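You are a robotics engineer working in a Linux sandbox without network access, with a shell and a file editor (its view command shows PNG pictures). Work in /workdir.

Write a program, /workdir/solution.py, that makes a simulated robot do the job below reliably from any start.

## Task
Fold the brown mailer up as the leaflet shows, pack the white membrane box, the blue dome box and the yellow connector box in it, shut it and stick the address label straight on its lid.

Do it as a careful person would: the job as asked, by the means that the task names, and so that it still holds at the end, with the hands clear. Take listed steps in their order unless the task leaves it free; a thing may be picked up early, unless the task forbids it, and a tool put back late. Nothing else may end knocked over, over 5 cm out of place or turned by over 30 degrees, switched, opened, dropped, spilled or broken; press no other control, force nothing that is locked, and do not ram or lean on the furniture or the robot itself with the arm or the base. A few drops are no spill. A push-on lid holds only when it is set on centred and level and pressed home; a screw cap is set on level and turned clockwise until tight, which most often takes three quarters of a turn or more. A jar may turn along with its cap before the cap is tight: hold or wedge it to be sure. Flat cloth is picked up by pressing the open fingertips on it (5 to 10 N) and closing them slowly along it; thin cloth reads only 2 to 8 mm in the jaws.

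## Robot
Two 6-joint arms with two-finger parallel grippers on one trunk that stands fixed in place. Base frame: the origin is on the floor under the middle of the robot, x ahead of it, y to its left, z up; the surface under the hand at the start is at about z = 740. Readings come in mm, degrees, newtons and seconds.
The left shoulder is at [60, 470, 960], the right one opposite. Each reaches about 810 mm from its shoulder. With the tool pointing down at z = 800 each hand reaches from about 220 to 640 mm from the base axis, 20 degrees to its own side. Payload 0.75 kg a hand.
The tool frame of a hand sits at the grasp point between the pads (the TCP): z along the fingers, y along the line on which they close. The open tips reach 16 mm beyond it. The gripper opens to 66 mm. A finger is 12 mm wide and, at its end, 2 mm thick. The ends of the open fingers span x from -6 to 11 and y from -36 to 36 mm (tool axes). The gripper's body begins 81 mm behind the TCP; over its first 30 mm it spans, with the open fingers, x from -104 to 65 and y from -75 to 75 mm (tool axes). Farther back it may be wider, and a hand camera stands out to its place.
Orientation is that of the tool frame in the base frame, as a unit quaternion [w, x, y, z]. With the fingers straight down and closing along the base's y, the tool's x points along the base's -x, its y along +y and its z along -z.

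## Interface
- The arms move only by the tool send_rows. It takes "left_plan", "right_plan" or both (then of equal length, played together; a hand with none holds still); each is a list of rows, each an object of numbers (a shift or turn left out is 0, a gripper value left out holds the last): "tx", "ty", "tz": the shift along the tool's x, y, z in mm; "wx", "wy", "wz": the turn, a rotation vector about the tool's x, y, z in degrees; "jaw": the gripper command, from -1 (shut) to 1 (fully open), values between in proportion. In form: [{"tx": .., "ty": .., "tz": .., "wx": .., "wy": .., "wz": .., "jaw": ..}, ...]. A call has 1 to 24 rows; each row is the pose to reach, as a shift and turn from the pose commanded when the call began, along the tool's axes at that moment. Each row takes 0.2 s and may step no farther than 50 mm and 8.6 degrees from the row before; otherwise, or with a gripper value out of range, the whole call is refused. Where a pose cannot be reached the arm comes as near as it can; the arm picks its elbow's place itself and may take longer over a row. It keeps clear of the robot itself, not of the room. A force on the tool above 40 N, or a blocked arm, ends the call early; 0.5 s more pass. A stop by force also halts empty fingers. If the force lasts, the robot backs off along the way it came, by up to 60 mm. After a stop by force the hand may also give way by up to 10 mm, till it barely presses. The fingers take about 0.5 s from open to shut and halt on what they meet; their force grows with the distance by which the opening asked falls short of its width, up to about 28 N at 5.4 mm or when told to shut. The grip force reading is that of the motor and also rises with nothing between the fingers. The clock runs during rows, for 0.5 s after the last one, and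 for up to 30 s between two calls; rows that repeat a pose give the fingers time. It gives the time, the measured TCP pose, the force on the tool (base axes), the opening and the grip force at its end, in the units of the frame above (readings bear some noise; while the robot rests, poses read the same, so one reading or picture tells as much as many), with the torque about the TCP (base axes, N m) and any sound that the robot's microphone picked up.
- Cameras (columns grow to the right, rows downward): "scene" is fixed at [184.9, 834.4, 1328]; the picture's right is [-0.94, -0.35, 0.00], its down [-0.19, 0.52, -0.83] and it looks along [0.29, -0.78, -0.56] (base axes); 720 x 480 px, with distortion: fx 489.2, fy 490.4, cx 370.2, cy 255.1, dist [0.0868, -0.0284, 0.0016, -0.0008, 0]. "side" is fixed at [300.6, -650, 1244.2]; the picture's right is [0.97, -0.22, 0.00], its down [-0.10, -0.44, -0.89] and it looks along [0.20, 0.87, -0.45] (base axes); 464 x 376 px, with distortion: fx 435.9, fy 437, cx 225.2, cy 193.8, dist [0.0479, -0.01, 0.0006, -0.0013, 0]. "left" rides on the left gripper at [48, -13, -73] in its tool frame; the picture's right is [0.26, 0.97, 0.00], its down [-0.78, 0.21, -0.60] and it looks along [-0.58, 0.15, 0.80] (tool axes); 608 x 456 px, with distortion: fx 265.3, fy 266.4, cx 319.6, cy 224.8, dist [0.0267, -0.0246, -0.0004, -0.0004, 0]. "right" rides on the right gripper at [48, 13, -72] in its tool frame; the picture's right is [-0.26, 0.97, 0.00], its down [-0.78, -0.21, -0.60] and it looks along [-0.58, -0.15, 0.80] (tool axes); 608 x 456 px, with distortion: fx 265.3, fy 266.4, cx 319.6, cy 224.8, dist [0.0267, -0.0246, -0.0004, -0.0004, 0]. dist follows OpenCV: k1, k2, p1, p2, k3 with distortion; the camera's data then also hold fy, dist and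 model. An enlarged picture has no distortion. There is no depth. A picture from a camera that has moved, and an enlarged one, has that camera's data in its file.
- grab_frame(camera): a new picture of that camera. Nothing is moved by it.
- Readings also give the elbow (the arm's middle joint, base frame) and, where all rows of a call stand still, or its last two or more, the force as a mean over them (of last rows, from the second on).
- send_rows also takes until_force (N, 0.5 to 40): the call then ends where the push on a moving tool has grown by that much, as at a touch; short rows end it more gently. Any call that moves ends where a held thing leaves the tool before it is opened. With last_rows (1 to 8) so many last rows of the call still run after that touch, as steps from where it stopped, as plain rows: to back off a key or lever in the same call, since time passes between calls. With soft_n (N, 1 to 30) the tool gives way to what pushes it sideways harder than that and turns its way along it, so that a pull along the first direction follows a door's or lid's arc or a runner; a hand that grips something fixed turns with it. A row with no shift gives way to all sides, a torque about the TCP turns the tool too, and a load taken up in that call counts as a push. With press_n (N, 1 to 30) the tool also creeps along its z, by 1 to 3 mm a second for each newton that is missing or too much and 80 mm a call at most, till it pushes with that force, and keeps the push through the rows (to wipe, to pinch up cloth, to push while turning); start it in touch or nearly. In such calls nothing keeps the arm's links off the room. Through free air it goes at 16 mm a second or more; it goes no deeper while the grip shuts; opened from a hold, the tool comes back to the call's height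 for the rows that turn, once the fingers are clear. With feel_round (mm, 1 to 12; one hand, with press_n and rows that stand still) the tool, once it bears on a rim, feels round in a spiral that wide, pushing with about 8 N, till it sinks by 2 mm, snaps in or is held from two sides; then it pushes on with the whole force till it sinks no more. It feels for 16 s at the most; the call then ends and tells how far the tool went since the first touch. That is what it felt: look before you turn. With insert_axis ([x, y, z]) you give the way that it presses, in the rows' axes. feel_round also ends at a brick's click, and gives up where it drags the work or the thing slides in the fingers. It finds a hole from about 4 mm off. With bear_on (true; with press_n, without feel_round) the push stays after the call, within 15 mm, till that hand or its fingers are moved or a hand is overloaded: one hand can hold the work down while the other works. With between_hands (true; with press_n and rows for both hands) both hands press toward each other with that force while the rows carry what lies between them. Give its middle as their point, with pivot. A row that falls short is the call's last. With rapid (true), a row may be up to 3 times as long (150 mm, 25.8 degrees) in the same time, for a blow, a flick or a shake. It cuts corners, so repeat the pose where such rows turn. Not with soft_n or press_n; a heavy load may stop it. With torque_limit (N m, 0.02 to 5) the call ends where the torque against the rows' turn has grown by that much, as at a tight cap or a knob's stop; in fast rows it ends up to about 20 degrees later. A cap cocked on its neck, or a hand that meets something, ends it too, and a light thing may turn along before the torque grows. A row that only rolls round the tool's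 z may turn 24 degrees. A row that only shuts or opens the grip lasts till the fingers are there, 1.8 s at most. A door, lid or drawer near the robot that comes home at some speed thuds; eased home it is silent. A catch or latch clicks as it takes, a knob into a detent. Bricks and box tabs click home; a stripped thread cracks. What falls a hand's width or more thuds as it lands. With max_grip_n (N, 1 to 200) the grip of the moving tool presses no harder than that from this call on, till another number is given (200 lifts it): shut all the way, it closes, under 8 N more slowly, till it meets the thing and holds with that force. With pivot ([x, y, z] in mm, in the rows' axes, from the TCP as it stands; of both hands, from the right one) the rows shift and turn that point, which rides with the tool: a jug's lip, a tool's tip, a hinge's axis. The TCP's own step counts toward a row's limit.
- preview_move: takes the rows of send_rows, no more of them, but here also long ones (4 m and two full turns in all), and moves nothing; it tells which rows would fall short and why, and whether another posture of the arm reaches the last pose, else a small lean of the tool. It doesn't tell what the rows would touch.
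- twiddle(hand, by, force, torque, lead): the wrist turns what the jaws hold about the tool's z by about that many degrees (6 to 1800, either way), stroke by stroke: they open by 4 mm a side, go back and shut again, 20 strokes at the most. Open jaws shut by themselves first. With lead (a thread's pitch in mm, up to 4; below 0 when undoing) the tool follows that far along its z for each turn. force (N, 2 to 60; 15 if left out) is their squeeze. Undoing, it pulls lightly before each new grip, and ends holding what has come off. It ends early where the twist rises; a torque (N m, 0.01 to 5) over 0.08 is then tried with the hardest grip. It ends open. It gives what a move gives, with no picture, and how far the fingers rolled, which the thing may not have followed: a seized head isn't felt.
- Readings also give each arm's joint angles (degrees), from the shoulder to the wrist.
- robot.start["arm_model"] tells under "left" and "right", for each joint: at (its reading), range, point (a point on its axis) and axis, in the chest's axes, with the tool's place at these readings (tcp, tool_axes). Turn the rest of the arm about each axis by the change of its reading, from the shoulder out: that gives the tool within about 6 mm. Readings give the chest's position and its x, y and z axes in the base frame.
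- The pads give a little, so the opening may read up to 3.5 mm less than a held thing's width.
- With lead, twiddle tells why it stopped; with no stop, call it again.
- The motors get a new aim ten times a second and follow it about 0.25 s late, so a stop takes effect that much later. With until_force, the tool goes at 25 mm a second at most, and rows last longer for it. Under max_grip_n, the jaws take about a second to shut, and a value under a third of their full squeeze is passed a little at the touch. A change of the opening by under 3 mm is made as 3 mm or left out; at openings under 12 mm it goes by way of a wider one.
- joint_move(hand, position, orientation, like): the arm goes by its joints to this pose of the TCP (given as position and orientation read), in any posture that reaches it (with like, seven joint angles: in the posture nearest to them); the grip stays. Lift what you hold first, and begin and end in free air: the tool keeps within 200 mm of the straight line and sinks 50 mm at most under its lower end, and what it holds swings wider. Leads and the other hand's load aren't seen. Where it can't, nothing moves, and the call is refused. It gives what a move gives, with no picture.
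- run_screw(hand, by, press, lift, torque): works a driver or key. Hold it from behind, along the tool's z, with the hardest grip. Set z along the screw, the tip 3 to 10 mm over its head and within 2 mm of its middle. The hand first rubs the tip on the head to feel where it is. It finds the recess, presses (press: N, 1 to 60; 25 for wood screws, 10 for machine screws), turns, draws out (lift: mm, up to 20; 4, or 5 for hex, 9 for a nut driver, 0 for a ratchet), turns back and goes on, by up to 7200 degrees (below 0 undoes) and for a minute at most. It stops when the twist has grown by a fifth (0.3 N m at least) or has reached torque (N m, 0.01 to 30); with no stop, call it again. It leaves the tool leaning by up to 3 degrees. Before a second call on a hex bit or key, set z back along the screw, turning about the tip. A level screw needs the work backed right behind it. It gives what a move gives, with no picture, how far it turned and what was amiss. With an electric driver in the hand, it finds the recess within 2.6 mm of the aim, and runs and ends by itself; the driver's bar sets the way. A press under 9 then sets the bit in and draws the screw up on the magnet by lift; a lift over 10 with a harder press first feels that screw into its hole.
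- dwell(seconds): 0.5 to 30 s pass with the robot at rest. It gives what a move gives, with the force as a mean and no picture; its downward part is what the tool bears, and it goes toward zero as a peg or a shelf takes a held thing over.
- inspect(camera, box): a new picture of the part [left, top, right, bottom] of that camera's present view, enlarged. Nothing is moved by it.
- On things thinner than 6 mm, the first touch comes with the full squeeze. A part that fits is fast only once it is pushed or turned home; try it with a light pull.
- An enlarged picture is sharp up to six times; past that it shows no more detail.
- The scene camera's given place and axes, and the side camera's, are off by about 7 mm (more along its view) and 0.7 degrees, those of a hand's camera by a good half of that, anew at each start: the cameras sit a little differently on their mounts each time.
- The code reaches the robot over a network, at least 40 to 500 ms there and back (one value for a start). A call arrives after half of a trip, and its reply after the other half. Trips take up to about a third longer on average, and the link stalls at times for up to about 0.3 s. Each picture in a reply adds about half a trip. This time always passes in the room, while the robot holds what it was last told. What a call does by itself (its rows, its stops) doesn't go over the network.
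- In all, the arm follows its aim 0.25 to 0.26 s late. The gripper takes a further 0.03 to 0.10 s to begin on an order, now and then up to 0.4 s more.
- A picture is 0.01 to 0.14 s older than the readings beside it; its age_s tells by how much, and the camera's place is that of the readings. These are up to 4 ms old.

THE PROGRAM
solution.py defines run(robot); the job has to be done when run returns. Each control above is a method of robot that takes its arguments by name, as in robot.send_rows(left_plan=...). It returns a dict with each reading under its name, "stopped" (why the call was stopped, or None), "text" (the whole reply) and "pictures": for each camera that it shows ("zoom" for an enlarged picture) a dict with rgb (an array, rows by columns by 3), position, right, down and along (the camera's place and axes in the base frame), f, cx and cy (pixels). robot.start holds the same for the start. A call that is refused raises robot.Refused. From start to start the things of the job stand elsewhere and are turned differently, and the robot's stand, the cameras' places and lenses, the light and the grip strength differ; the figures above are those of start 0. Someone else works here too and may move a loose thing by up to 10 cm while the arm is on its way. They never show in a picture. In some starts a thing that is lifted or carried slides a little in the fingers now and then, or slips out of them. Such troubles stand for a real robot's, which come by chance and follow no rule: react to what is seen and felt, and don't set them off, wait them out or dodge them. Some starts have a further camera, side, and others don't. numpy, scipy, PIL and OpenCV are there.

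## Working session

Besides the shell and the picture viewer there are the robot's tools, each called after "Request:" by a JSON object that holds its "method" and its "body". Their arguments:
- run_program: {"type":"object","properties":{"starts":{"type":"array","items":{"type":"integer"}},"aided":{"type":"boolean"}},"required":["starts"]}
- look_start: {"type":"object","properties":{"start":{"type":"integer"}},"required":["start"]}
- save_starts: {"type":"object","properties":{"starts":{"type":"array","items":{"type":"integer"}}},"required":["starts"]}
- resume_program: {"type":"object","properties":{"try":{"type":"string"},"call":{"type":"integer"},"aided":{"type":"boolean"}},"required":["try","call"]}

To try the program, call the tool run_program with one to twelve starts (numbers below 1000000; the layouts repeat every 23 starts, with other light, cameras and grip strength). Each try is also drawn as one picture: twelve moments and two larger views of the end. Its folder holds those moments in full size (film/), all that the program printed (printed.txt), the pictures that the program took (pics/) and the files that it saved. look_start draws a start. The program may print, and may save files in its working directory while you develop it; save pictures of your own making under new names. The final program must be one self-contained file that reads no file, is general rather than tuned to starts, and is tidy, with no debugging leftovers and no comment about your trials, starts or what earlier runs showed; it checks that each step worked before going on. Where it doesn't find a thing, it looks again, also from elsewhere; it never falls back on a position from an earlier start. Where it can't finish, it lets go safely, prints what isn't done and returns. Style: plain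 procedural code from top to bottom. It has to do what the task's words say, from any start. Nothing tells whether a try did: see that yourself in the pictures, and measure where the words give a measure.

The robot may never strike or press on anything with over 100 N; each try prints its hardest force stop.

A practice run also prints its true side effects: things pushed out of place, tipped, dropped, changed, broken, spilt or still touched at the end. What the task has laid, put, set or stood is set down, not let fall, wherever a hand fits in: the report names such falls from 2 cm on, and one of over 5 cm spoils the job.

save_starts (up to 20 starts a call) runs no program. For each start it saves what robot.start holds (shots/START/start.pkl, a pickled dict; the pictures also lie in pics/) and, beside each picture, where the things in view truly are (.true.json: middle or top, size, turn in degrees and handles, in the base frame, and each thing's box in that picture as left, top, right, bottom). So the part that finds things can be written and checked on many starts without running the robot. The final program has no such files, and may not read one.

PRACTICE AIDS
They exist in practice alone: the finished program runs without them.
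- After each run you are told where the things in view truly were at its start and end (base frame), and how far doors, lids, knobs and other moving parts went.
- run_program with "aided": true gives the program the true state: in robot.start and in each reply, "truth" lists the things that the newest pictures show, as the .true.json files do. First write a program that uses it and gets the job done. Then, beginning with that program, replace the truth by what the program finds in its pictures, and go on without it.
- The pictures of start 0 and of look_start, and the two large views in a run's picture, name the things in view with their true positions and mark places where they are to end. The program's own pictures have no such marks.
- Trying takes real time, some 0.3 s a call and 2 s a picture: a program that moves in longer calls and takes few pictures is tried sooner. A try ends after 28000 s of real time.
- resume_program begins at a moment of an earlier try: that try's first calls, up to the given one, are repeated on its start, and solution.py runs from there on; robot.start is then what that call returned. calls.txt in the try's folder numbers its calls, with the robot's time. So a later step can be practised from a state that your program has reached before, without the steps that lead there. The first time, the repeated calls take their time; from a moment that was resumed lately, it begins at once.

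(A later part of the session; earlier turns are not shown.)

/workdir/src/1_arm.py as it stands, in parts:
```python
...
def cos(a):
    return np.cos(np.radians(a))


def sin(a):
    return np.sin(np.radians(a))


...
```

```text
truly, parts that move: brown mailer right outer wall turns from 90 (shut) to 0 (open) degrees: -0 at the start, -0.2 to 90.5 on the way, 89.5 at the end; brown mailer right front ear turns from 90 (shut) to 0 (open) degrees: -0 at the start, -0 to 152.9 on the way, 89.4 at the end; brown mailer front wall turns from 90 (shut) to 0 (open) degrees: 0 at the start, 0 to 90.2 on the way, 89.2 at the end; brown mailer right wall top turns from 90 (shut) to 0 (open) degrees: 0 at the start, -2.4 to 98 on the way, 83.1 at the end; brown mailer right back ear turns from 90 (shut) to 0 (open) degrees: 0 at the start, -68.8 to 165.3 on the way, 89.4 at the end; brown mailer right inner wall turns from 90 (shut) to 0 (open) degrees: 0 at the start, 0 to 110.2 on the way, 96 at the end; brown mailer back wall turns from 90 (shut) to 0 (open) degrees: -0 at the start, -0.1 to 159.6 on the way, 91.3 at the end; brown mailer right lid wing turns from 90 (shut) to 0 (open) degrees: 0 at the start, -0.5 to 172 on the way, 92.8 at the end

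start 96: the program ran to its end; ended at 988 s after 702 calls; force stops 2, the hardest at 40 N; side effects: none; picture: runs/125_start96/film.png
truly, at the start (base frame, mm): brown mailer middle [382.0, 11.0, 741.0], turned -66.0 degrees; white membrane box middle [633.0, 263.0, 748.0], turned 50.0 degrees; brown mailer inside top [385.0, 13.0, 743.0], turned -66.0 degrees; blue dome box middle [294.0, 272.0, 748.0], turned -74.0 degrees; yellow connector box middle [500.0, 274.0, 748.0], turned 67.0 degrees; address label middle [296.0, -261.0, 815.0], turned -85.0 degrees; brown mailer front wall middle [315.0, -18.0, 741.0], turned to 0.0 degrees (shut 90.0, open 0.0); brown mailer right front ear middle [361.0, -119.0, 741.0], turned to -0.0 degrees (shut 90.0, open 0.0); label feeder middle [357.0, -256.0, 777.0], turned -85.0 degrees; brown mailer left lid wing middle [474.0, 161.0, 741.0], turned to 0.0 degrees (shut 90.0, open 0.0); brown mailer left back ear middle [403.0, 141.0, 741.0], turned to 0.0 degrees (shut 90.0, open 0.0); brown mailer left inner wall middle [312.0, 170.0, 741.0], turned to 0.0 degrees (shut 90.0, open 0.0); brown mailer right outer wall middle [429.0, -97.0, 741.0], turned to -0.0 degrees (shut 90.0, open 0.0); brown mailer left wall top middle [323.0, 145.0, 741.0], turned to 0.0 degrees (shut 90.0, open 0.0); brown mailer right wall top middle [440.0, -122.0, 741.0], turned to 0.0 degrees (shut 90.0, open 0.0); brown mailer left front ear middle [272.0, 84.0, 741.0], turned to -0.0 degrees (shut 90.0, open 0.0)
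truly, at the end (base frame, mm): brown mailer middle [372.0, 104.0, 741.0], turned -78.0 degrees; white membrane box middle [369.0, 123.0, 751.0], turned 102.0 degrees; brown mailer inside top [376.0, 105.0, 743.0], turned -78.0 degrees; blue dome box middle [378.0, 97.0, 767.0], turned -168.0 degrees; yellow connector box middle [369.0, 146.0, 767.0], turned 12.0 degrees; address label middle [377.0, 81.0, 790.0], turned -79.0 degrees; label feeder middle [357.0, -256.0, 777.0], turned -85.0 degrees; brown mailer left wall top middle [353.0, 192.0, 791.0], turned to 81.7 degrees (shut 90.0, open 0.0); brown mailer left outer wall middle [352.0, 196.0, 766.0], turned to 89.5 degrees (shut 90.0, open 0.0); brown mailer left lid wing middle [355.0, 184.0, 771.0], turned to 93.5 degrees (shut 90.0, open 0.0); brown mailer left inner wall middle [353.0, 189.0, 768.0], turned to 97.3 degrees (shut 90.0, open 0.0); brown mailer left back ear middle [379.0, 198.0, 764.0], turned to 89.4 degrees (shut 90.0, open 0.0); brown mailer left front ear middle [325.0, 186.0, 765.0], turned to 89.4 degrees (shut 90.0, open 0.0); brown mailer lid middle [372.0, 104.0, 788.0], turned to 91.4 degrees (shut 90.0, open 0.0); brown mailer back wall middle [419.0, 115.0, 766.0], turned to 91.4 degrees (shut 90.0, open 0.0); brown mailer front wall middle [324.0, 94.0, 766.0], turned to 89.1 degrees (shut 90.0, open 0.0)
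truly, parts that move: brown mailer front wall turns from 90 (shut) to 0 (open) degrees: 0 at the start, 0 to 89.9 on the way, 89.1 at the end; brown mailer right front ear turns from 90 (shut) to 0 (open) degrees: -0 at the start, -0 to 158 on the way, 89.4 at the end; brown mailer left lid wing turns from 90 (shut) to 0 (open) degrees: 0 at the start, -0.3 to 172 on the way, 93.5 at the end; brown mailer left back ear turns from 90 (shut) to 0 (open) degrees: 0 at the start, -37.2 to 161.2 on the way, 89.4 at the end; brown mailer left inner wall turns from 90 (shut) to 0 (open) degrees: 0 at the start, -1 to 109.7 on the way, 97.3 at the end; brown mailer right outer wall turns from 90 (shut) to 0 (open) degrees: -0 at the start, -0.2 to 90.5 on the way, 89.5 at the end; brown mailer left wall top turns from 90 (shut) to 0 (open) degrees: 0 at the start, -4.2 to 99.2 on the way, 81.7 at the end; brown mailer right wall top turns from 90 (shut) to 0 (open) degrees: 0 at the start, -2.9 to 94.3 on the way, 79.3 at the end

start 97: the program ran to its end; ended at 970 s after 656 calls; force stops 0; side effects: none; picture: runs/125_start97/film.png
truly, at the start (base frame, mm): brown mailer middle [359.0, 18.0, 741.0], turned -29.0 degrees; white membrane box middle [436.0, 323.0, 748.0], turned -113.0 degrees; brown mailer inside top [360.0, 22.0, 743.0], turned -29.0 degrees; blue dome box middle [332.0, 265.0, 748.0], turned -175.0 degrees; yellow connector box middle [590.0, 255.0, 748.0], turned -39.0 degrees; address label middle [427.0, -260.0, 815.0], turned -81.0 degrees; brown mailer front wall middle [323.0, -45.0, 741.0], turned to 0.0 degrees (shut 90.0, open 0.0); brown mailer right front ear middle [421.0, -98.0, 741.0], turned to -0.0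 degrees (shut 90.0, open 0.0); brown mailer right outer wall middle [462.0, -39.0, 741.0], turned to -0.0 degrees (shut 90.0, open 0.0); brown mailer back wall middle [394.0, 82.0, 741.0], turned to -0.0 degrees (shut 90.0, open 0.0); brown mailer left front ear middle [227.0, 9.0, 741.0], turned to -0.0 degrees (shut 90.0, open 0.0); brown mailer right wall top middle [486.0, -52.0, 741.0], turned to 0.0 degrees (shut 90.0, open 0.0); brown mailer left outer wall middle [255.0, 76.0, 741.0], turned to -0.0 degrees (shut 90.0, open 0.0); brown mailer right back ear middle [490.0, 27.0, 741.0], turned to 0.0 degrees (shut 90.0, open 0.0); brown mailer right inner wall middle [510.0, -66.0, 741.0], turned to 0.0 degrees (shut 90.0, open 0.0); brown mailer left wall top middle [231.0, 89.0, 741.0], turned to -0.0 degrees (shut 90.0, open 0.0)
truly, at the end (base frame, mm): brown mailer middle [375.0, 103.0, 741.0], turned -79.0 degrees; white membrane box middle [370.0, 122.0, 751.0], turned -79.0 degrees; brown mailer inside top [379.0, 104.0, 743.0], turned -79.0 degrees; blue dome box middle [383.0, 94.0, 767.0], turned 11.0 degrees; yellow connector box middle [371.0, 144.0, 767.0], turned -168.0 degrees; address label middle [378.0, 80.0, 790.0], turned -78.0 degrees; brown mailer left wall top middle [357.0, 191.0, 791.0], turned to 87.3 degrees (shut 90.0, open 0.0); brown mailer left outer wall middle [356.0, 195.0, 766.0], turned to 89.4 degrees (shut 90.0, open 0.0); brown mailer left lid wing middle [359.0, 183.0, 771.0], turned to 92.4 degrees (shut 90.0, open 0.0); brown mailer left inner wall middle [358.0, 188.0, 767.0], turned to 91.9 degrees (shut 90.0, open 0.0); brown mailer left back ear middle [384.0, 196.0, 764.0], turned to 89.4 degrees (shut 90.0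, open 0.0); brown mailer left front ear middle [329.0, 186.0, 765.0], turned to 89.4 degrees (shut 90.0, open 0.0); label feeder middle [487.0, -250.0, 777.0], turned -81.0 degrees; brown mailer lid middle [375.0, 103.0, 788.0], turned to 91.5 degrees (shut 90.0, open 0.0); brown mailer back wall middle [422.0, 112.0, 766.0], turned to 91.3 degrees (shut 90.0, open 0.0); brown mailer front wall middle [327.0, 93.0, 766.0], turned to 89.2 degrees (shut 90.0, open 0.0)
truly, parts that move: brown mailer front wall turns from 90 (shut) to 0 (open) degrees: 0 at the start, 0 to 90 on the way, 89.2 at the end; brown mailer right front ear turns from 90 (shut) to 0 (open) degrees: -0 at the start, -0 to 156.6 on the way, 89.4 at the end; brown mailer right outer wall turns from 90 (shut) to 0 (open) degrees: -0 at the start, -0.2 to 90.5 on the way, 89.5 at the end; brown mailer back wall turns from 90 (shut) to 0 (open) degrees: -0 at the start, -0 to 160.3 on the way, 91.3 at the end; brown mailer left front ear turns from 90 (shut) to 0 (open) degrees: -0 at the start, -0 to 154.8 on the way, 89.4 at the end; brown mailer right wall top turns from 90 (shut) to 0 (open) degrees: 0 at the start, -2.5 to 93.6 on the way, 83 at the end; brown mailer left outer wall turns from 90 (shut) to 0 (open) degrees: -0 at the start, -0.2 to 90.5 on the way, 89.4 at the end; brown mailer right back ear turns from 90 (shut) to 0 (open) degrees: 0 at the start, -71.3 to 163.1 on the way, 89.4 at the end

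start 98: the program ran to its end; ended at 1181 s after 730 calls; force stops 4, the hardest at 44 N; side effects: none; picture: runs/125_start98/film.png
truly, at the start (base frame, mm): brown mailer middle [505.0, -50.0, 741.0], turned 130.0 degrees; white membrane box middle [349.0, 314.0, 748.0], turned 61.0 degrees; brown mailer inside top [502.0, -52.0, 743.0], turned 130.0 degrees; blue dome box middle [346.0, 199.0, 748.0], turned 46.0 degrees; yellow connector box middle [452.0, 206.0, 748.0], turned 11.0 degrees; address label middle [396.0, -384.0, 815.0], turned -73.0 degrees; brown mailer lid middle [394.0, -142.0, 741.0], turned to -0.0 degrees (shut 90.0, open 0.0); brown mailer tuck flap middle [341.0, -185.0, 741.0], turned to -0.0 degrees (shut 90.0, open 0.0); brown mailer back wall middle [448.0, -97.0, 741.0], turned to -0.0 degrees (shut 90.0, open 0.0); brown mailer left lid wing middle [457.0, -219.0, 741.0], turned to 0.0 degrees (shut 90.0, open 0.0); brown mailer right lid wing middle [330.0, -66.0, 741.0], turned to 0.0 degrees (shut 90.0, open 0.0); brown mailer left back ear middle [520.0, -181.0, 741.0], turned to 0.0 degrees (shut 90.0, open 0.0); brown mailer right back ear middle [379.0, -10.0, 741.0], turned to 0.0 degrees (shut 90.0, open 0.0); label feeder middle [454.0, -367.0, 777.0], turned -73.0 degrees; brown mailer left outer wall middle [580.0, -141.0, 741.0], turned to -0.0 degrees (shut 90.0, open 0.0); brown mailer right outer wall middle [429.0, 41.0, 741.0], turned to -0.0 degrees (shut 90.0, open 0.0)
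truly, at the end (base frame, mm): brown mailer middle [365.0, 103.0, 741.0], turned -78.0 degrees; white membrane box middle [361.0, 125.0, 751.0], turned 102.0 degrees; brown mailer inside top [369.0, 104.0, 743.0], turned -78.0 degrees; blue dome box middle [378.0, 96.0, 767.0], turned 12.0 degrees; yellow connector box middle [365.0, 145.0, 767.0], turned -168.0 degrees; address label middle [370.0, 80.0, 790.0], turned -78.0 degrees; brown mailer left wall top middle [347.0, 191.0, 791.0], turned to 82.4 degrees (shut 90.0, open 0.0); label feeder middle [454.0, -366.0, 777.0], turned -74.0 degrees; brown mailer left outer wall middle [346.0, 195.0, 766.0], turned to 89.5 degrees (shut 90.0, open 0.0); brown mailer left lid wing middle [349.0, 183.0, 771.0], turned to 92.4 degrees (shut 90.0, open 0.0); brown mailer left inner wall middle [347.0, 188.0, 768.0], turned to 96.6 degrees (shut 90.0, open 0.0); brown mailer left back ear middle [373.0, 197.0, 764.0], turned to 89.4 degrees (shut 90.0, open 0.0); brown mailer left front ear middle [319.0, 185.0, 765.0], turned to 89.4 degrees (shut 90.0, open 0.0); brown mailer lid middle [366.0, 103.0, 788.0], turned to 91.5 degrees (shut 90.0, open 0.0); brown mailer back wall middle [412.0, 113.0, 766.0], turned to 91.3 degrees (shut 90.0, open 0.0); brown mailer front wall middle [317.0, 93.0, 766.0], turned to 89.2 degrees (shut 90.0, open 0.0)
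truly, parts that move: brown mailer lid turns from 90 (shut) to 0 (open) degrees: -0 at the start, -63.9 to 91.5 on the way, 91.5 at the end; brown mailer tuck flap turns from 90 (shut) to 0 (open) degrees: -0 at the start, -21.6 to 126.6 on the way, 88 at the end; brown mailer back wall turns from 90 (shut) to 0 (open) degrees: -0 at the start, -0.1 to 160.3 on the way, 91.3 at the end; brown mailer left lid wing turns from 90 (shut) to 0 (open) degrees: 0 at the start, -0.1 to 172 on the way, 92.4 at the end; brown mailer right lid wing turns from 90 (shut) to 0 (open) degrees: 0 at the start, -0.8 to 172 on the way, 93 at the end; brown mailer left back ear turns from 90 (shut) to 0 (open) degrees: 0 at the start, -37.8 to 166.9 on the way, 89.4 at the end; brown mailer right back ear turns from 90 (shut) to 0 (open) degrees: 0 at the start, -71.3 to 164.2 on the way, 89.4 at the end; brown mailer left outer wall turns from 90 (shut) to 0 (open) degrees: -0 at the start, -0.2 to 90.6 on the way, 89.5 at the end

start 99: the program ran to its end; ended at 973 s after 723 calls; force stops 0; side effects: none; picture: runs/125_start99/film.png
truly, at the start (base frame, mm): brown mailer middle [404.0, -85.0, 741.0], turned -70.0 degrees; white membrane box middle [642.0, 214.0, 748.0], turned 91.0 degrees; brown mailer inside top [408.0, -84.0, 743.0], turned -70.0 degrees; blue dome box middle [410.0, 156.0, 748.0], turned 128.0 degrees; yellow connector box middle [365.0, 283.0, 748.0], turned 138.0 degrees; address label middle [298.0, -356.0, 815.0], turned -114.0 degrees; brown mailer left inner wall middle [345.0, 77.0, 741.0], turned to 0.0 degrees (shut 90.0, open 0.0); brown mailer left wall top middle [354.0, 51.0, 741.0], turned to 0.0 degrees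 (shut 90.0, open 0.0); brown mailer left back ear middle [433.0, 43.0, 741.0], turned to 0.0 degrees (shut 90.0, open 0.0); brown mailer left outer wall middle [364.0, 25.0, 741.0], turned to -0.0 degrees (shut 90.0, open 0.0); brown mailer front wall middle [336.0, -111.0, 741.0], turned to 0.0 degrees (shut 90.0, open 0.0); brown mailer left lid wing middle [506.0, 58.0, 741.0], turned to 0.0 degrees (shut 90.0, open 0.0); brown mailer right front ear middle [375.0, -214.0, 741.0], turned to -0.0 degrees (shut 90.0, open 0.0); brown mailer left front ear middle [299.0, -6.0, 741.0], turned to -0.0 degrees (shut 90.0, open 0.0); brown mailer right outer wall middle [445.0, -196.0, 741.0], turned to -0.0 degrees (shut 90.0, open 0.0); brown mailer back wall middle [473.0, -60.0, 741.0], turned to -0.0 degrees (shut 90.0, open 0.0)
truly, at the end (base frame, mm): brown mailer middle [365.0, 99.0, 741.0], turned -78.0 degrees; white membrane box middle [361.0, 118.0, 751.0], turned 101.0 degrees; brown mailer inside top [369.0, 100.0, 743.0], turned -78.0 degrees; blue dome box middle [373.0, 92.0, 767.0], turned 11.0 degrees; yellow connector box middle [360.0, 142.0, 767.0], turned 12.0 degrees; address label middle [360.0, 80.0, 790.0], turned -76.0 degrees; label feeder middle [354.0, -380.0, 777.0], turned -114.0 degrees; brown mailer left wall top middle [347.0, 187.0, 791.0], turned to 81.9 degrees (shut 90.0, open 0.0); brown mailer left outer wall middle [346.0, 191.0, 766.0], turned to 89.5 degrees (shut 90.0, open 0.0); brown mailer left lid wing middle [349.0, 179.0, 771.0], turned to 92.1 degrees (shut 90.0, open 0.0); brown mailer left inner wall middle [347.0, 184.0, 768.0], turned to 97.2 degrees (shut 90.0, open 0.0); brown mailer left back ear middle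 [373.0, 193.0, 764.0], turned to 89.4 degrees (shut 90.0, open 0.0); brown mailer left front ear middle [319.0, 182.0, 765.0], turned to 89.4 degrees (shut 90.0, open 0.0); brown mailer lid middle [365.0, 99.0, 788.0], turned to 91.5 degrees (shut 90.0, open 0.0); brown mailer back wall middle [412.0, 109.0, 766.0], turned to 91.3 degrees (shut 90.0, open 0.0); brown mailer front wall middle [317.0, 89.0, 766.0], turned to 89.2 degrees (shut 90.0, open 0.0)
truly, parts that move: brown mailer left inner wall turns from 90 (shut) to 0 (open) degrees: 0 at the start, -0.3 to 111.1 on the way, 97.2 at the end; brown mailer left wall top turns from 90 (shut) to 0 (open) degrees: 0 at the start, -2.3 to 96.1 on the way, 81.9 at the end; brown mailer left back ear turns from 90 (shut) to 0 (open) degrees: 0 at the start, -38.8 to 163.1 on the way, 89.4 at the end; brown mailer left outer wall turns from 90 (shut) to 0 (open) degrees: -0 at the start, -0.2 to 90.5 on the way, 89.5 at the end; brown mailer front wall turns from 90 (shut) to 0 (open) degrees: 0 at the start, 0 to 89.8 on the way, 89.2 at the end; brown mailer left lid wing turns from 90 (shut) to 0 (open) degrees: 0 at the start, 0 to 172 on the way, 92.1 at the end; brown mailer right front ear turns from 90 (shut) to 0 (open) degrees: -0 at the start, -0 to 156.3 on the way, 89.4 at the end; brown mailer left front ear turns from 90 (shut) to 0 (open) degrees: -0 at the start, -0 to 155.5 on the way, 89.4 at the end

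start 100: the program ran to its end; ended at 1093 s after 704 calls; force stops 3, the hardest at 40 N; side effects: none; picture: runs/125_start100/film.png
truly, at the start (base frame, mm): brown mailer middle [360.0, 105.0, 741.0], turned -113.0 degrees; white membrane box middle [523.0, 272.0, 748.0], turned 93.0 degrees; brown mailer inside top [364.0, 103.0, 743.0], turned -113.0 degrees; blue dome box middle [382.0, 392.0, 748.0], turned 98.0 degrees; yellow connector box middle [231.0, 252.0, 748.0], turned -128.0 degrees; address label middle [423.0, -205.0, 815.0], turned -67.0 degrees; brown mailer right outer wall middle [315.0, -4.0, 741.0], turned to -0.0 degrees (shut 90.0, open 0.0); brown mailer right wall top middle [304.0, -30.0, 741.0], turned to 0.0 degrees (shut 90.0, open 0.0); brown mailer right front ear middle [252.0, 30.0, 741.0], turned to -0.0 degrees (shut 90.0, open 0.0); brown mailer right inner wall middle [294.0, -55.0, 741.0], turned to 0.0 degrees (shut 90.0, open 0.0); brown mailer right back ear middle [384.0, -25.0, 741.0], turned to 0.0 degrees (shut 90.0, open 0.0); brown mailer front wall middle [293.0, 133.0, 741.0], turned to 0.0 degrees (shut 90.0, open 0.0); brown mailer back wall middle [428.0, 76.0, 741.0], turned to -0.0 degrees (shut 90.0, open 0.0); brown mailer right lid wing middle [456.0, -43.0, 741.0], turned to 0.0 degrees (shut 90.0, open 0.0); brown mailer lid middle [494.0, 49.0, 741.0], turned to -0.0 degrees (shut 90.0, open 0.0); label feeder middle [480.0, -181.0, 777.0], turned -67.0 degrees
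truly, at the end (base frame, mm): brown mailer middle [361.0, 105.0, 741.0], turned -79.0 degrees; white membrane box middle [358.0, 127.0, 751.0], turned 101.0 degrees; brown mailer inside top [365.0, 106.0, 743.0], turned -79.0 degrees; blue dome box middle [370.0, 98.0, 767.0], turned 10.0 degrees; yellow connector box middle [360.0, 148.0, 767.0], turned -170.0 degrees; address label middle [364.0, 82.0, 790.0], turned -78.0 degrees; brown mailer left wall top middle [344.0, 194.0, 791.0], turned to 83.4 degrees (shut 90.0, open 0.0); brown mailer left outer wall middle [343.0, 197.0, 766.0], turned to 89.4 degrees (shut 90.0, open 0.0); brown mailer left lid wing middle [346.0, 185.0, 771.0], turned to 92.8 degrees (shut 90.0, open 0.0); brown mailer left inner wall middle [345.0, 190.0, 768.0], turned to 95.7 degrees (shut 90.0, open 0.0); brown mailer left back ear middle [371.0, 199.0, 764.0], turned to 89.4 degrees (shut 90.0, open 0.0); brown mailer left front ear middle [316.0, 188.0, 765.0], turned to 89.4 degrees (shut 90.0, open 0.0); label feeder middle [479.0, -181.0, 777.0], turned -67.0 degrees; brown mailer lid middle [361.0, 105.0, 788.0], turned to 91.4 degrees (shut 90.0, open 0.0); brown mailer back wall middle [408.0, 114.0, 766.0], turned to 91.4 degrees (shut 90.0, open 0.0); brown mailer front wall middle [313.0, 96.0, 766.0], turned to 89.1 degrees (shut 90.0, open 0.0)
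truly, parts that move: brown mailer right outer wall turns from 90 (shut) to 0 (open) degrees: -0 at the start, -0.2 to 90.5 on the way, 89.5 at the end; brown mailer right wall top turns from 90 (shut) to 0 (open) degrees: 0 at the start, -3.6 to 91.2 on the way, 81.2 at the end; brown mailer right front ear turns from 90 (shut) to 0 (open) degrees: -0 at the start, -0 to 159.6 on the way, 89.4 at the end; brown mailer right inner wall turns from 90 (shut) to 0 (open) degrees: 0 at the start, -0.1 to 110.6 on the way, 97.9 at the end; brown mailer right back ear turns from 90 (shut) to 0 (open) degrees: 0 at the start, -70.9 to 163.5 on the way, 89.4 at the end; brown mailer front wall turns from 90 (shut) to 0 (open) degrees: 0 at the start, 0 to 89.7 on the way, 89.1 at the end; brown mailer back wall turns from 90 (shut) to 0 (open) degrees: -0 at the start, -0.1 to 160.2 on the way, 91.4 at the end; brown mailer right lid wing turns from 90 (shut) to 0 (open) degrees: 0 at the start, -0.6 to 172 on the way, 91.9 at the end

start 101: the program ran to its end; ended at 899 s after 721 calls; force stops 0; side effects: none; picture: runs/125_start101/film.png
truly, at the start (base frame, mm): brown mailer middle [452.0, -23.0, 741.0], turned 65.0 degrees; white membrane box middle [603.0, 128.0, 748.0], turned 100.0 degrees; brown mailer inside top [448.0, -21.0, 743.0], turned 65.0 degrees; blue dome box middle [431.0, 232.0, 748.0], turned -153.0 degrees; yellow connector box middle [329.0, 284.0, 748.0], turned 141.0 degrees; address label middle [377.0, -387.0, 815.0], turned -103.0 degrees; brown mailer right lid wing middle [361.0, 128.0, 741.0], turned to 0.0 degrees (shut 90.0, open 0.0); brown mailer right back ear middle [433.0, 108.0, 741.0], turned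 to 0.0 degrees (shut 90.0, open 0.0); brown mailer lid middle [320.0, 38.0, 741.0], turned to -0.0 degrees (shut 90.0, open 0.0); brown mailer right wall top middle [512.0, 110.0, 741.0], turned to 0.0 degrees (shut 90.0, open 0.0); brown mailer right inner wall middle [524.0, 135.0, 741.0], turned to 0.0 degrees (shut 90.0, open 0.0); brown mailer tuck flap middle [259.0, 66.0, 741.0], turned to -0.0 degrees (shut 90.0, open 0.0); brown mailer right outer wall middle [501.0, 85.0, 741.0], turned to -0.0 degrees (shut 90.0, open 0.0); brown mailer back wall middle [385.0, 8.0, 741.0], turned to -0.0 degrees (shut 90.0, open 0.0); brown mailer left back ear middle [341.0, -93.0, 741.0], turned to 0.0 degrees (shut 90.0, open 0.0); brown mailer left wall top middle [391.0, -155.0, 741.0], turned to 0.0 degrees (shut 90.0, open 0.0)
truly, at the end (base frame, mm): brown mailer middle [368.0, 105.0, 741.0], turned -78.0 degrees; white membrane box middle [365.0, 124.0, 751.0], turned 101.0 degrees; brown mailer inside top [372.0, 106.0, 743.0], turned -78.0 degrees; blue dome box middle [379.0, 98.0, 767.0], turned 11.0 degrees; yellow connector box middle [365.0, 148.0, 767.0], turned 11.0 degrees; address label middle [373.0, 81.0, 790.0], turned -79.0 degrees; brown mailer left wall top middle [350.0, 194.0, 791.0], turned to 82.3 degrees (shut 90.0, open 0.0); label feeder middle [436.0, -401.0, 777.0], turned -103.0 degrees; brown mailer left outer wall middle [349.0, 197.0, 766.0], turned to 89.5 degrees (shut 90.0, open 0.0); brown mailer left lid wing middle [352.0, 185.0, 771.0], turned to 91.6 degrees (shut 90.0, open 0.0); brown mailer left inner wall middle [351.0, 190.0, 768.0], turned to 96.8 degrees (shut 90.0, open 0.0); brown mailer left back ear middle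 [377.0, 199.0, 764.0], turned to 89.4 degrees (shut 90.0, open 0.0); brown mailer left front ear middle [323.0, 188.0, 765.0], turned to 89.4 degrees (shut 90.0, open 0.0); brown mailer lid middle [369.0, 105.0, 788.0], turned to 91.5 degrees (shut 90.0, open 0.0); brown mailer back wall middle [415.0, 115.0, 766.0], turned to 91.3 degrees (shut 90.0, open 0.0); brown mailer front wall middle [320.0, 95.0, 766.0], turned to 89.2 degrees (shut 90.0, open 0.0)
truly, parts that move: brown mailer right lid wing turns from 90 (shut) to 0 (open) degrees: 0 at the start, -1 to 172 on the way, 90.9 at the end; brown mailer right back ear turns from 90 (shut) to 0 (open) degrees: 0 at the start, -69.9 to 159.2 on the way, 89.4 at the end; brown mailer lid turns from 90 (shut) to 0 (open) degrees: -0 at the start, -62.9 to 91.5 on the way, 91.5 at the end; brown mailer right wall top turns from 90 (shut) to 0 (open) degrees: 0 at the start, -3.7 to 94.6 on the way, 79.1 at the end; brown mailer right inner wall turns from 90 (shut) to 0 (open) degrees: 0 at the start, 0 to 111.2 on the way, 99.9 at the end; brown mailer tuck flap turns from 90 (shut) to 0 (open) degrees: -0 at the start, -21.1 to 123.9 on the way, 88 at the end; brown mailer right outer wall turns from 90 (shut) to 0 (open) degrees: -0 at the start, -0.2 to 90.5 on the way, 89.5 at the end; brown mailer back wall turns from 90 (shut) to 0 (open) degrees: -0 at the start, -0.1 to 159.9 on the way, 91.3 at the end

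start 102: the program ran to its end; ended at 968 s after 682 calls; force stops 0; side effects: none; picture: runs/125_start102/film.png
truly, at the start (base frame, mm): brown mailer middle [407.0, -28.0, 741.0], turned -122.0 degrees; white membrane box middle [457.0, 358.0, 748.0], turned -105.0 degrees; brown mailer inside top [411.0, -30.0, 743.0], turned -122.0 degrees; blue dome box middle [618.0, 72.0, 748.0], turned -87.0 degrees; yellow connector box middle [386.0, 196.0, 748.0], turned 92.0 degrees; address label middle [361.0, -313.0, 815.0], turned -105.0 degrees; brown mailer right outer wall middle [345.0, -128.0, 741.0], turned to -0.0 degrees (shut 90.0, open 0.0); brown mailer right wall top middle [330.0, -151.0, 741.0], turned to 0.0 degrees (shut 90.0, open 0.0); brown mailer right front ear middle [288.0, -84.0, 741.0], turned to -0.0 degrees (shut 90.0, open 0.0); brown mailer right inner wall middle [316.0, -174.0, 741.0], turned to 0.0 degrees (shut 90.0, open 0.0); brown mailer right back ear middle [410.0, -159.0, 741.0], turned to 0.0 degrees (shut 90.0, open 0.0); brown mailer front wall middle [346.0, 11.0, 741.0], turned to 0.0 degrees (shut 90.0, open 0.0); brown mailer back wall middle [470.0, -66.0, 741.0], turned to -0.0 degrees (shut 90.0, open 0.0); brown mailer right lid wing middle [478.0, -189.0, 741.0], turned to 0.0 degrees (shut 90.0, open 0.0); brown mailer lid middle [530.0, -104.0, 741.0], turned to -0.0 degrees (shut 90.0, open 0.0); label feeder middle [420.0, -329.0, 777.0], turned -105.0 degrees
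truly, at the end (base frame, mm): brown mailer middle [369.0, 105.0, 741.0], turned -77.0 degrees; white membrane box middle [364.0, 126.0, 751.0], turned -78.0 degrees; brown mailer inside top [373.0, 106.0, 743.0], turned -77.0 degrees; blue dome box middle [376.0, 95.0, 767.0], turned -168.0 degrees; yellow connector box middle [363.0, 146.0, 767.0], turned 13.0 degrees; address label middle [372.0, 84.0, 790.0], turned -77.0 degrees; label feeder middle [420.0, -329.0, 777.0], turned -105.0 degrees; brown mailer left wall top middle [349.0, 193.0, 791.0], turned to 85.0 degrees (shut 90.0, open 0.0); brown mailer left outer wall middle [348.0, 197.0, 766.0], turned to 89.4 degrees (shut 90.0, open 0.0); brown mailer left lid wing middle [352.0, 185.0, 771.0], turned to 90.5 degrees (shut 90.0, open 0.0); brown mailer left inner wall middle [350.0, 190.0, 767.0], turned to 94.2 degrees (shut 90.0, open 0.0); brown mailer left back ear middle [376.0, 199.0, 764.0], turned to 89.4 degrees (shut 90.0, open 0.0); brown mailer left front ear middle [322.0, 187.0, 765.0], turned to 89.4 degrees (shut 90.0, open 0.0); brown mailer lid middle [369.0, 105.0, 788.0], turned to 91.5 degrees (shut 90.0, open 0.0); brown mailer back wall middle [416.0, 116.0, 766.0], turned to 91.3 degrees (shut 90.0, open 0.0); brown mailer front wall middle [321.0, 95.0, 766.0], turned to 89.2 degrees (shut 90.0, open 0.0)
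truly, parts that move: brown mailer right outer wall turns from 90 (shut) to 0 (open) degrees: -0 at the start, -0.2 to 90.5 on the way, 89.4 at the end; brown mailer right wall top turns from 90 (shut) to 0 (open) degrees: 0 at the start, -6.6 to 94.3 on the way, 85.5 at the end; brown mailer right front ear turns from 90 (shut) to 0 (open) degrees: -0 at the start, -0 to 154.1 on the way, 89.4 at the end; brown mailer right inner wall turns from 90 (shut) to 0 (open) degrees: 0 at the start, 0 to 109.9 on the way, 93.7 at the end; brown mailer right back ear turns from 90 (shut) to 0 (open) degrees: 0 at the start, -69.2 to 160.9 on the way, 89.4 at the end; brown mailer front wall turns from 90 (shut) to 0 (open) degrees: 0 at the start, 0 to 89.9 on the way, 89.2 at the end; brown mailer back wall turns from 90 (shut) to 0 (open) degrees: -0 at the start, -0.1 to 159.6 on the way, 91.3 at the end; brown mailer right lid wing turns from 90 (shut) to 0 (open) degrees: 0 at the start, 0 to 172 on the way, 91.8 at the end

start 103: the program ran to its end; ended at 1009 s after 658 calls; force stops 1, the hardest at 40 N; side effects: none; picture: runs/125_start103/film.png
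truly, at the start (base frame, mm): brown mailer middle [421.0, 10.0, 741.0], turned -59.0 degrees; white membrane box middle [360.0, 336.0, 748.0], turned -84.0 degrees; brown mailer inside top [424.0, 12.0, 743.0], turned -59.0 degrees; blue dome box middle [440.0, 219.0, 748.0], turned 169.0 degrees; yellow connector box middle [545.0, 272.0, 748.0], turned 69.0 degrees; address label middle [586.0, -211.0, 815.0], turned -129.0 degrees; brown mailer left back ear middle [426.0, 142.0, 741.0], turned to 0.0 degrees (shut 90.0, open 0.0); brown mailer left lid wing middle [495.0, 169.0, 741.0], turned to 0.0 degrees (shut 90.0, open 0.0); brown mailer left inner wall middle [333.0, 159.0, 741.0], turned to 0.0 degrees (shut 90.0, open 0.0); brown mailer left wall top middle [347.0, 136.0, 741.0], turned to -0.0 degrees (shut 90.0, open 0.0); brown mailer left outer wall middle [361.0, 112.0, 741.0], turned to -0.0 degrees (shut 90.0, open 0.0); brown mailer lid middle [545.0, 83.0, 741.0], turned to -0.0 degrees (shut 90.0, open 0.0); brown mailer back wall middle [484.0, 47.0, 741.0], turned to -0.0 degrees (shut 90.0, open 0.0); brown mailer left front ear middle [303.0, 69.0, 741.0], turned to -0.0 degrees (shut 90.0, open 0.0); brown mailer tuck flap middle [604.0, 118.0, 741.0], turned to -0.0 degrees (shut 90.0, open 0.0); brown mailer front wall middle [358.0, -27.0, 741.0], turned to 0.0 degrees (shut 90.0, open 0.0)
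truly, at the end (base frame, mm): brown mailer middle [368.0, 103.0, 741.0], turned -78.0 degrees; white membrane box middle [363.0, 123.0, 751.0], turned -80.0 degrees; brown mailer inside top [372.0, 104.0, 743.0], turned -78.0 degrees; blue dome box middle [373.0, 94.0, 767.0], turned 11.0 degrees; yellow connector box middle [361.0, 145.0, 767.0], turned 11.0 degrees; address label middle [371.0, 82.0, 790.0], turned -79.0 degrees; brown mailer left wall top middle [350.0, 191.0, 791.0], turned to 82.2 degrees (shut 90.0, open 0.0); brown mailer left outer wall middle [349.0, 194.0, 766.0], turned to 89.5 degrees (shut 90.0, open 0.0); brown mailer left lid wing middle [352.0, 182.0, 771.0], turned to 92.8 degrees (shut 90.0, open 0.0); brown mailer left inner wall middle [350.0, 187.0, 768.0], turned to 96.9 degrees (shut 90.0, open 0.0); brown mailer left back ear middle [376.0, 197.0, 764.0], turned to 89.4 degrees (shut 90.0, open 0.0); brown mailer left front ear middle [322.0, 185.0, 765.0], turned to 89.4 degrees (shut 90.0, open 0.0); brown mailer lid middle [368.0, 103.0, 788.0], turned to 91.5 degrees (shut 90.0, open 0.0); brown mailer back wall middle [415.0, 112.0, 766.0], turned to 91.3 degrees (shut 90.0, open 0.0); brown mailer front wall middle [320.0, 93.0, 766.0], turned to 89.2 degrees (shut 90.0, open 0.0); brown mailer tuck flap middle [323.0, 93.0, 765.0], turned to 88.0 degrees (shut 90.0, open 0.0)
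truly, parts that move: brown mailer left back ear turns from 90 (shut) to 0 (open) degrees: 0 at the start, -37.9 to 160.4 on the way, 89.4 at the end; brown mailer left lid wing turns from 90 (shut) to 0 (open) degrees: 0 at the start, -0.6 to 172 on the way, 92.8 at the end; brown mailer left inner wall turns from 90 (shut) to 0 (open) degrees: 0 at the start, -0.3 to 110.2 on the way, 96.9 at the end; brown mailer left wall top turns from 90 (shut) to 0 (open) degrees: -0 at the start, -3.6 to 97.9 on the way, 82.2 at the end; brown mailer left outer wall turns from 90 (shut) to 0 (open) degrees: -0 at the start, -0.2 to 90.5 on the way, 89.5 at the end; brown mailer lid turns from 90 (shut) to 0 (open) degrees: -0 at the start, -59.8 to 91.5 on the way, 91.5 at the end; brown mailer back wall turns from 90 (shut) to 0 (open) degrees: -0 at the start, -0.2 to 160.1 on the way, 91.3 at the end; brown mailer left front ear turns from 90 (shut) to 0 (open) degrees: -0 at the start, -0 to 156.3 on the way, 89.4 at the end

start 104: the program ran to its end; ended at 939 s after 681 calls; force stops 0; side effects: none; picture: runs/125_start104/film.png
truly, at the start (base frame, mm): brown mailer middle [395.0, 18.0, 741.0], turned -88.0 degrees; white membrane box middle [310.0, 208.0, 748.0], turned -102.0 degrees; brown mailer inside top [399.0, 18.0, 743.0], turned -88.0 degrees; blue dome box middle [494.0, 276.0, 748.0], turned -14.0 degrees; yellow connector box middle [623.0, 177.0, 748.0], turned -95.0 degrees; address label middle [299.0, -358.0, 815.0], turned -81.0 degrees; brown mailer left front ear middle [319.0, 125.0, 741.0], turned to -0.0 degrees (shut 90.0, open 0.0); brown mailer left wall top middle [389.0, 164.0, 741.0], turned to 0.0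 degrees (shut 90.0, open 0.0); brown mailer left outer wall middle [390.0, 136.0, 741.0], turned to -0.0 degrees (shut 90.0, open 0.0); brown mailer left inner wall middle [388.0, 191.0, 741.0], turned to 0.0 degrees (shut 90.0, open 0.0); brown mailer right front ear middle [328.0, -96.0, 741.0], turned to -0.0 degrees (shut 90.0, open 0.0); brown mailer front wall middle [322.0, 15.0, 741.0], turned to 0.0 degrees (shut 90.0, open 0.0); brown mailer left back ear middle [462.0, 131.0, 741.0], turned to 0.0 degrees (shut 90.0, open 0.0); brown mailer right outer wall middle [400.0, -100.0, 741.0], turned to -0.0 degrees (shut 90.0, open 0.0); brown mailer right wall top middle [401.0, -128.0, 741.0], turned to 0.0 degrees (shut 90.0, open 0.0); brown mailer right inner wall middle [402.0, -155.0, 741.0], turned to 0.0 degrees (shut 90.0, open 0.0)
truly, at the end (base frame, mm): brown mailer middle [363.0, 103.0, 741.0], turned -78.0 degrees; white membrane box middle [359.0, 123.0, 751.0], turned -79.0 degrees; brown mailer inside top [367.0, 104.0, 743.0], turned -78.0 degrees; blue dome box middle [373.0, 95.0, 767.0], turned -169.0 degrees; yellow connector box middle [363.0, 145.0, 767.0], turned -169.0 degrees; address label middle [367.0, 82.0, 790.0], turned -78.0 degrees; label feeder middle [359.0, -348.0, 777.0], turned -81.0 degrees; brown mailer left wall top middle [345.0, 192.0, 791.0], turned to 82.2 degrees (shut 90.0, open 0.0); brown mailer left outer wall middle [345.0, 195.0, 766.0], turned to 89.5 degrees (shut 90.0, open 0.0); brown mailer left lid wing middle [348.0, 183.0, 771.0], turned to 92.0 degrees (shut 90.0, open 0.0); brown mailer left inner wall middle [346.0, 188.0, 768.0], turned to 96.9 degrees (shut 90.0, open 0.0); brown mailer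 left back ear middle [372.0, 197.0, 764.0], turned to 89.4 degrees (shut 90.0, open 0.0); brown mailer left front ear middle [318.0, 186.0, 765.0], turned to 89.4 degrees (shut 90.0, open 0.0); brown mailer lid middle [364.0, 103.0, 788.0], turned to 91.5 degrees (shut 90.0, open 0.0); brown mailer back wall middle [410.0, 113.0, 766.0], turned to 91.3 degrees (shut 90.0, open 0.0); brown mailer front wall middle [315.0, 93.0, 766.0], turned to 89.2 degrees (shut 90.0, open 0.0)
truly, parts that move: brown mailer left front ear turns from 90 (shut) to 0 (open) degrees: -0 at the start, -0 to 157 on the way, 89.4 at the end; brown mailer left wall top turns from 90 (shut) to 0 (open) degrees: 0 at the start, -2.7 to 93.9 on the way, 82.2 at the end; brown mailer left outer wall turns from 90 (shut) to 0 (open) degrees: -0 at the start, -0.2 to 90.5 on the way, 89.5 at the end; brown mailer left inner wall turns from 90 (shut) to 0 (open) degrees: 0 at the start, 0 to 110.1 on the way, 96.9 at the end; brown mailer right front ear turns from 90 (shut) to 0 (open) degrees: -0 at the start, -0 to 151.8 on the way, 89.4 at the end; brown mailer front wall turns from 90 (shut) to 0 (open) degrees: 0 at the start, 0 to 90 on the way, 89.2 at the end; brown mailer left back ear turns from 90 (shut) to 0 (open) degrees: 0 at the start, -37.3 to 167.6 on the way, 89.4 at the end; brown mailer right outer wall turns from 90 (shut) to 0 (open) degrees: -0 at the start, -0.2 to 90.5 on the way, 89.4 at the end
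```

```bash
cd /workdir; wc -c runs/125_*/printed.txt; cat runs/125_*/printed.txt; ls runs/125_start93/film; python3 - <<'EOF'
import cv2,glob,numpy as np
im=cv2.imread('/workdir/runs/125_start93/film.png'); print(im.shape)
EOF
for d in runs/125_*; do echo "$d: $(grep -ciE 'held thing' $d/calls.txt) $(grep -ciE 'thud' $d/calls.txt)"; done; head -5 runs/125_start93/calls.txt
```

```text
0 runs/125_start100/printed.txt
0 runs/125_start101/printed.txt
0 runs/125_start102/printed.txt
0 runs/125_start103/printed.txt
0 runs/125_start104/printed.txt
0 runs/125_start93/printed.txt
0 runs/125_start94/printed.txt
0 runs/125_start95/printed.txt
0 runs/125_start96/printed.txt
0 runs/125_start97/printed.txt
0 runs/125_start98/printed.txt
0 runs/125_start99/printed.txt
0 total
00_0s.png
01_35s.png
02_72s.png
03_105s.png
04_150s.png
05_207s.png
06_325s.png
07_450s.png
08_586s.png
09_686s.png
10_801s.png
11_904s.png
(1000, 1280, 3)
runs/125_start100: 0 0
runs/125_start101: 0 0
runs/125_start102: 0 0
runs/125_start103: 0 0
runs/125_start104: 0 0
runs/125_start93: 0 0
runs/125_start94: 0 0
runs/125_start95: 0 0
runs/125_start96: 0 0
runs/125_start97: 0 0
runs/125_start98: 0 0
runs/125_start99: 0 0
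1 0.8 s joint_move
2 2.6 s send_rows
3 3.5 s joint_move
4 4.9 s send_rows
5 5.0 s grab_frame
```

View /workdir/runs/125_start99/film.png

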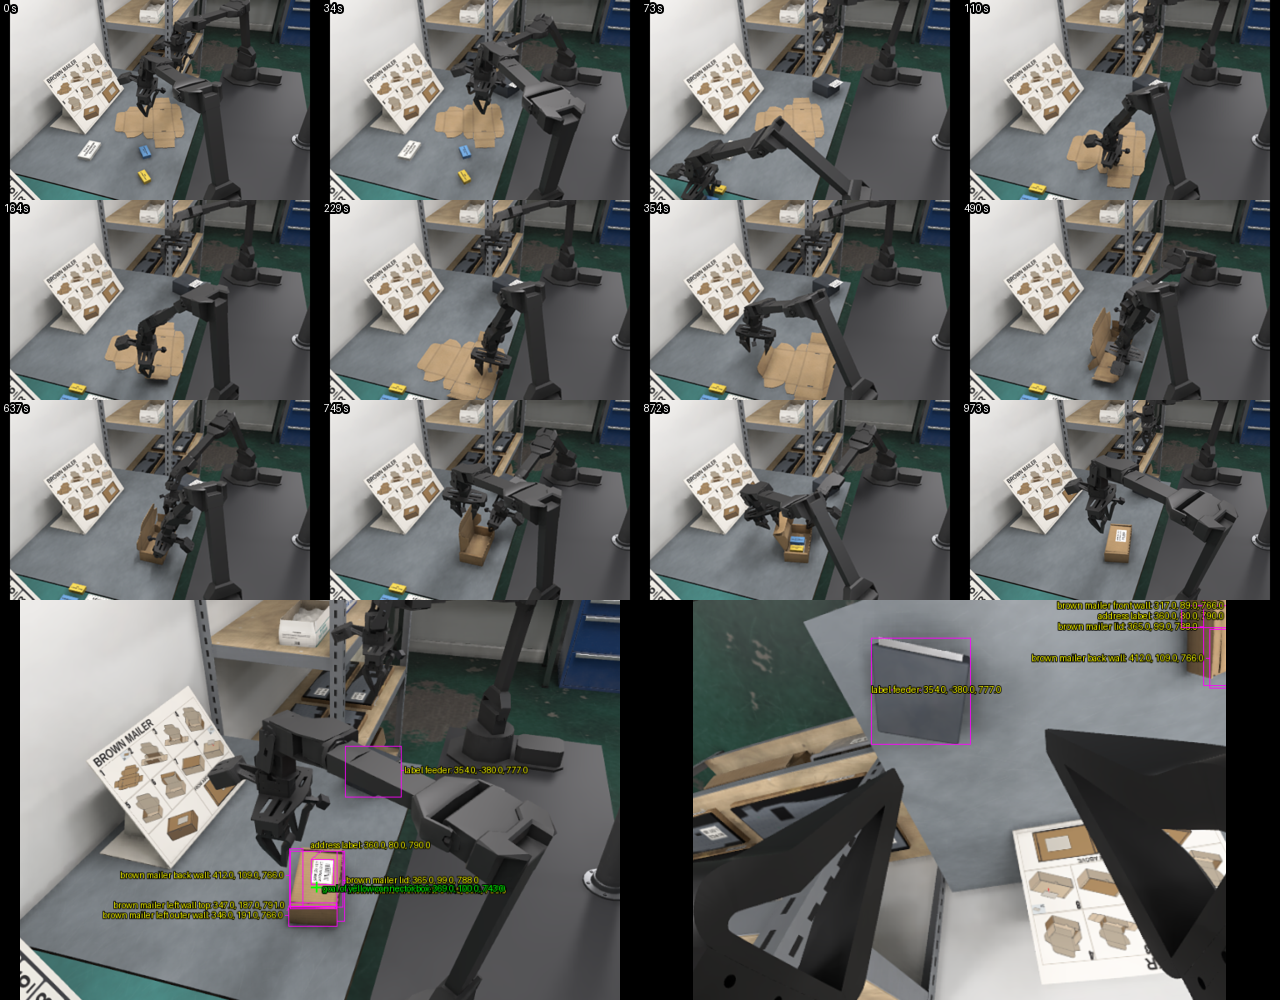

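```bash
cd /workdir; python3 - <<'EOF'
import cv2,glob,numpy as np,re
ims=[]
for s in range(93,105):
    F=sorted(glob.glob(f'runs/125_start{s}/pics/*left*.png'),key=lambda f:int(re.findall(r'(\d+)_',f.split('/')[-1])[0]))
    im=cv2.resize(cv2.imread(F[-1]),(380,285),interpolation=cv2.INTER_AREA); cv2.putText(im,str(s),(4,18),0,.6,(0,0,255),2); ims.append(im)
cv2.imwrite('tmp/a.png',np.vstack([np.hstack(ims[i:i+4]) for i in(0,4,8)]))
EOF
python3 - <<'EOF'
import numpy as np
D={93:((368,102,-79),(373,80,-80)),94:((367,92,-79),(371,70,-78)),95:((374,106,-79),(379,83,-78)),96:((372,104,-78),(377,81,-79)),97:((375,103,-79),(378,80,-78)),98:((365,103,-78),(370,80,-78)),99:((365,99,-78),(360,80,-76)),100:((361,105,-79),(364,82,-78)),101:((368,105,-78),(373,81,-79)),102:((369,105,-77),(372,84,-77)),103:((368,103,-78),(371,82,-79)),104:((363,103,-78),(367,82,-78))}
for s,(m,l) in D.items():
    a=np.radians(m[2]); d=np.subtract(l,m); print(s,round(d[0]*np.cos(a)+d[1]*np.sin(a)),round(-d[0]*np.sin(a)+d[1]*np.cos(a)),d[2])
EOF
```

```text
93 23 1 -1
94 22 0 1
95 24 1 1
96 24 0 -1
97 23 -1 1
98 24 0 0
99 18 -9 2
100 23 -1 1
101 25 0 -1
102 21 -2 0
103 21 -1 -1
104 21 0 0
```

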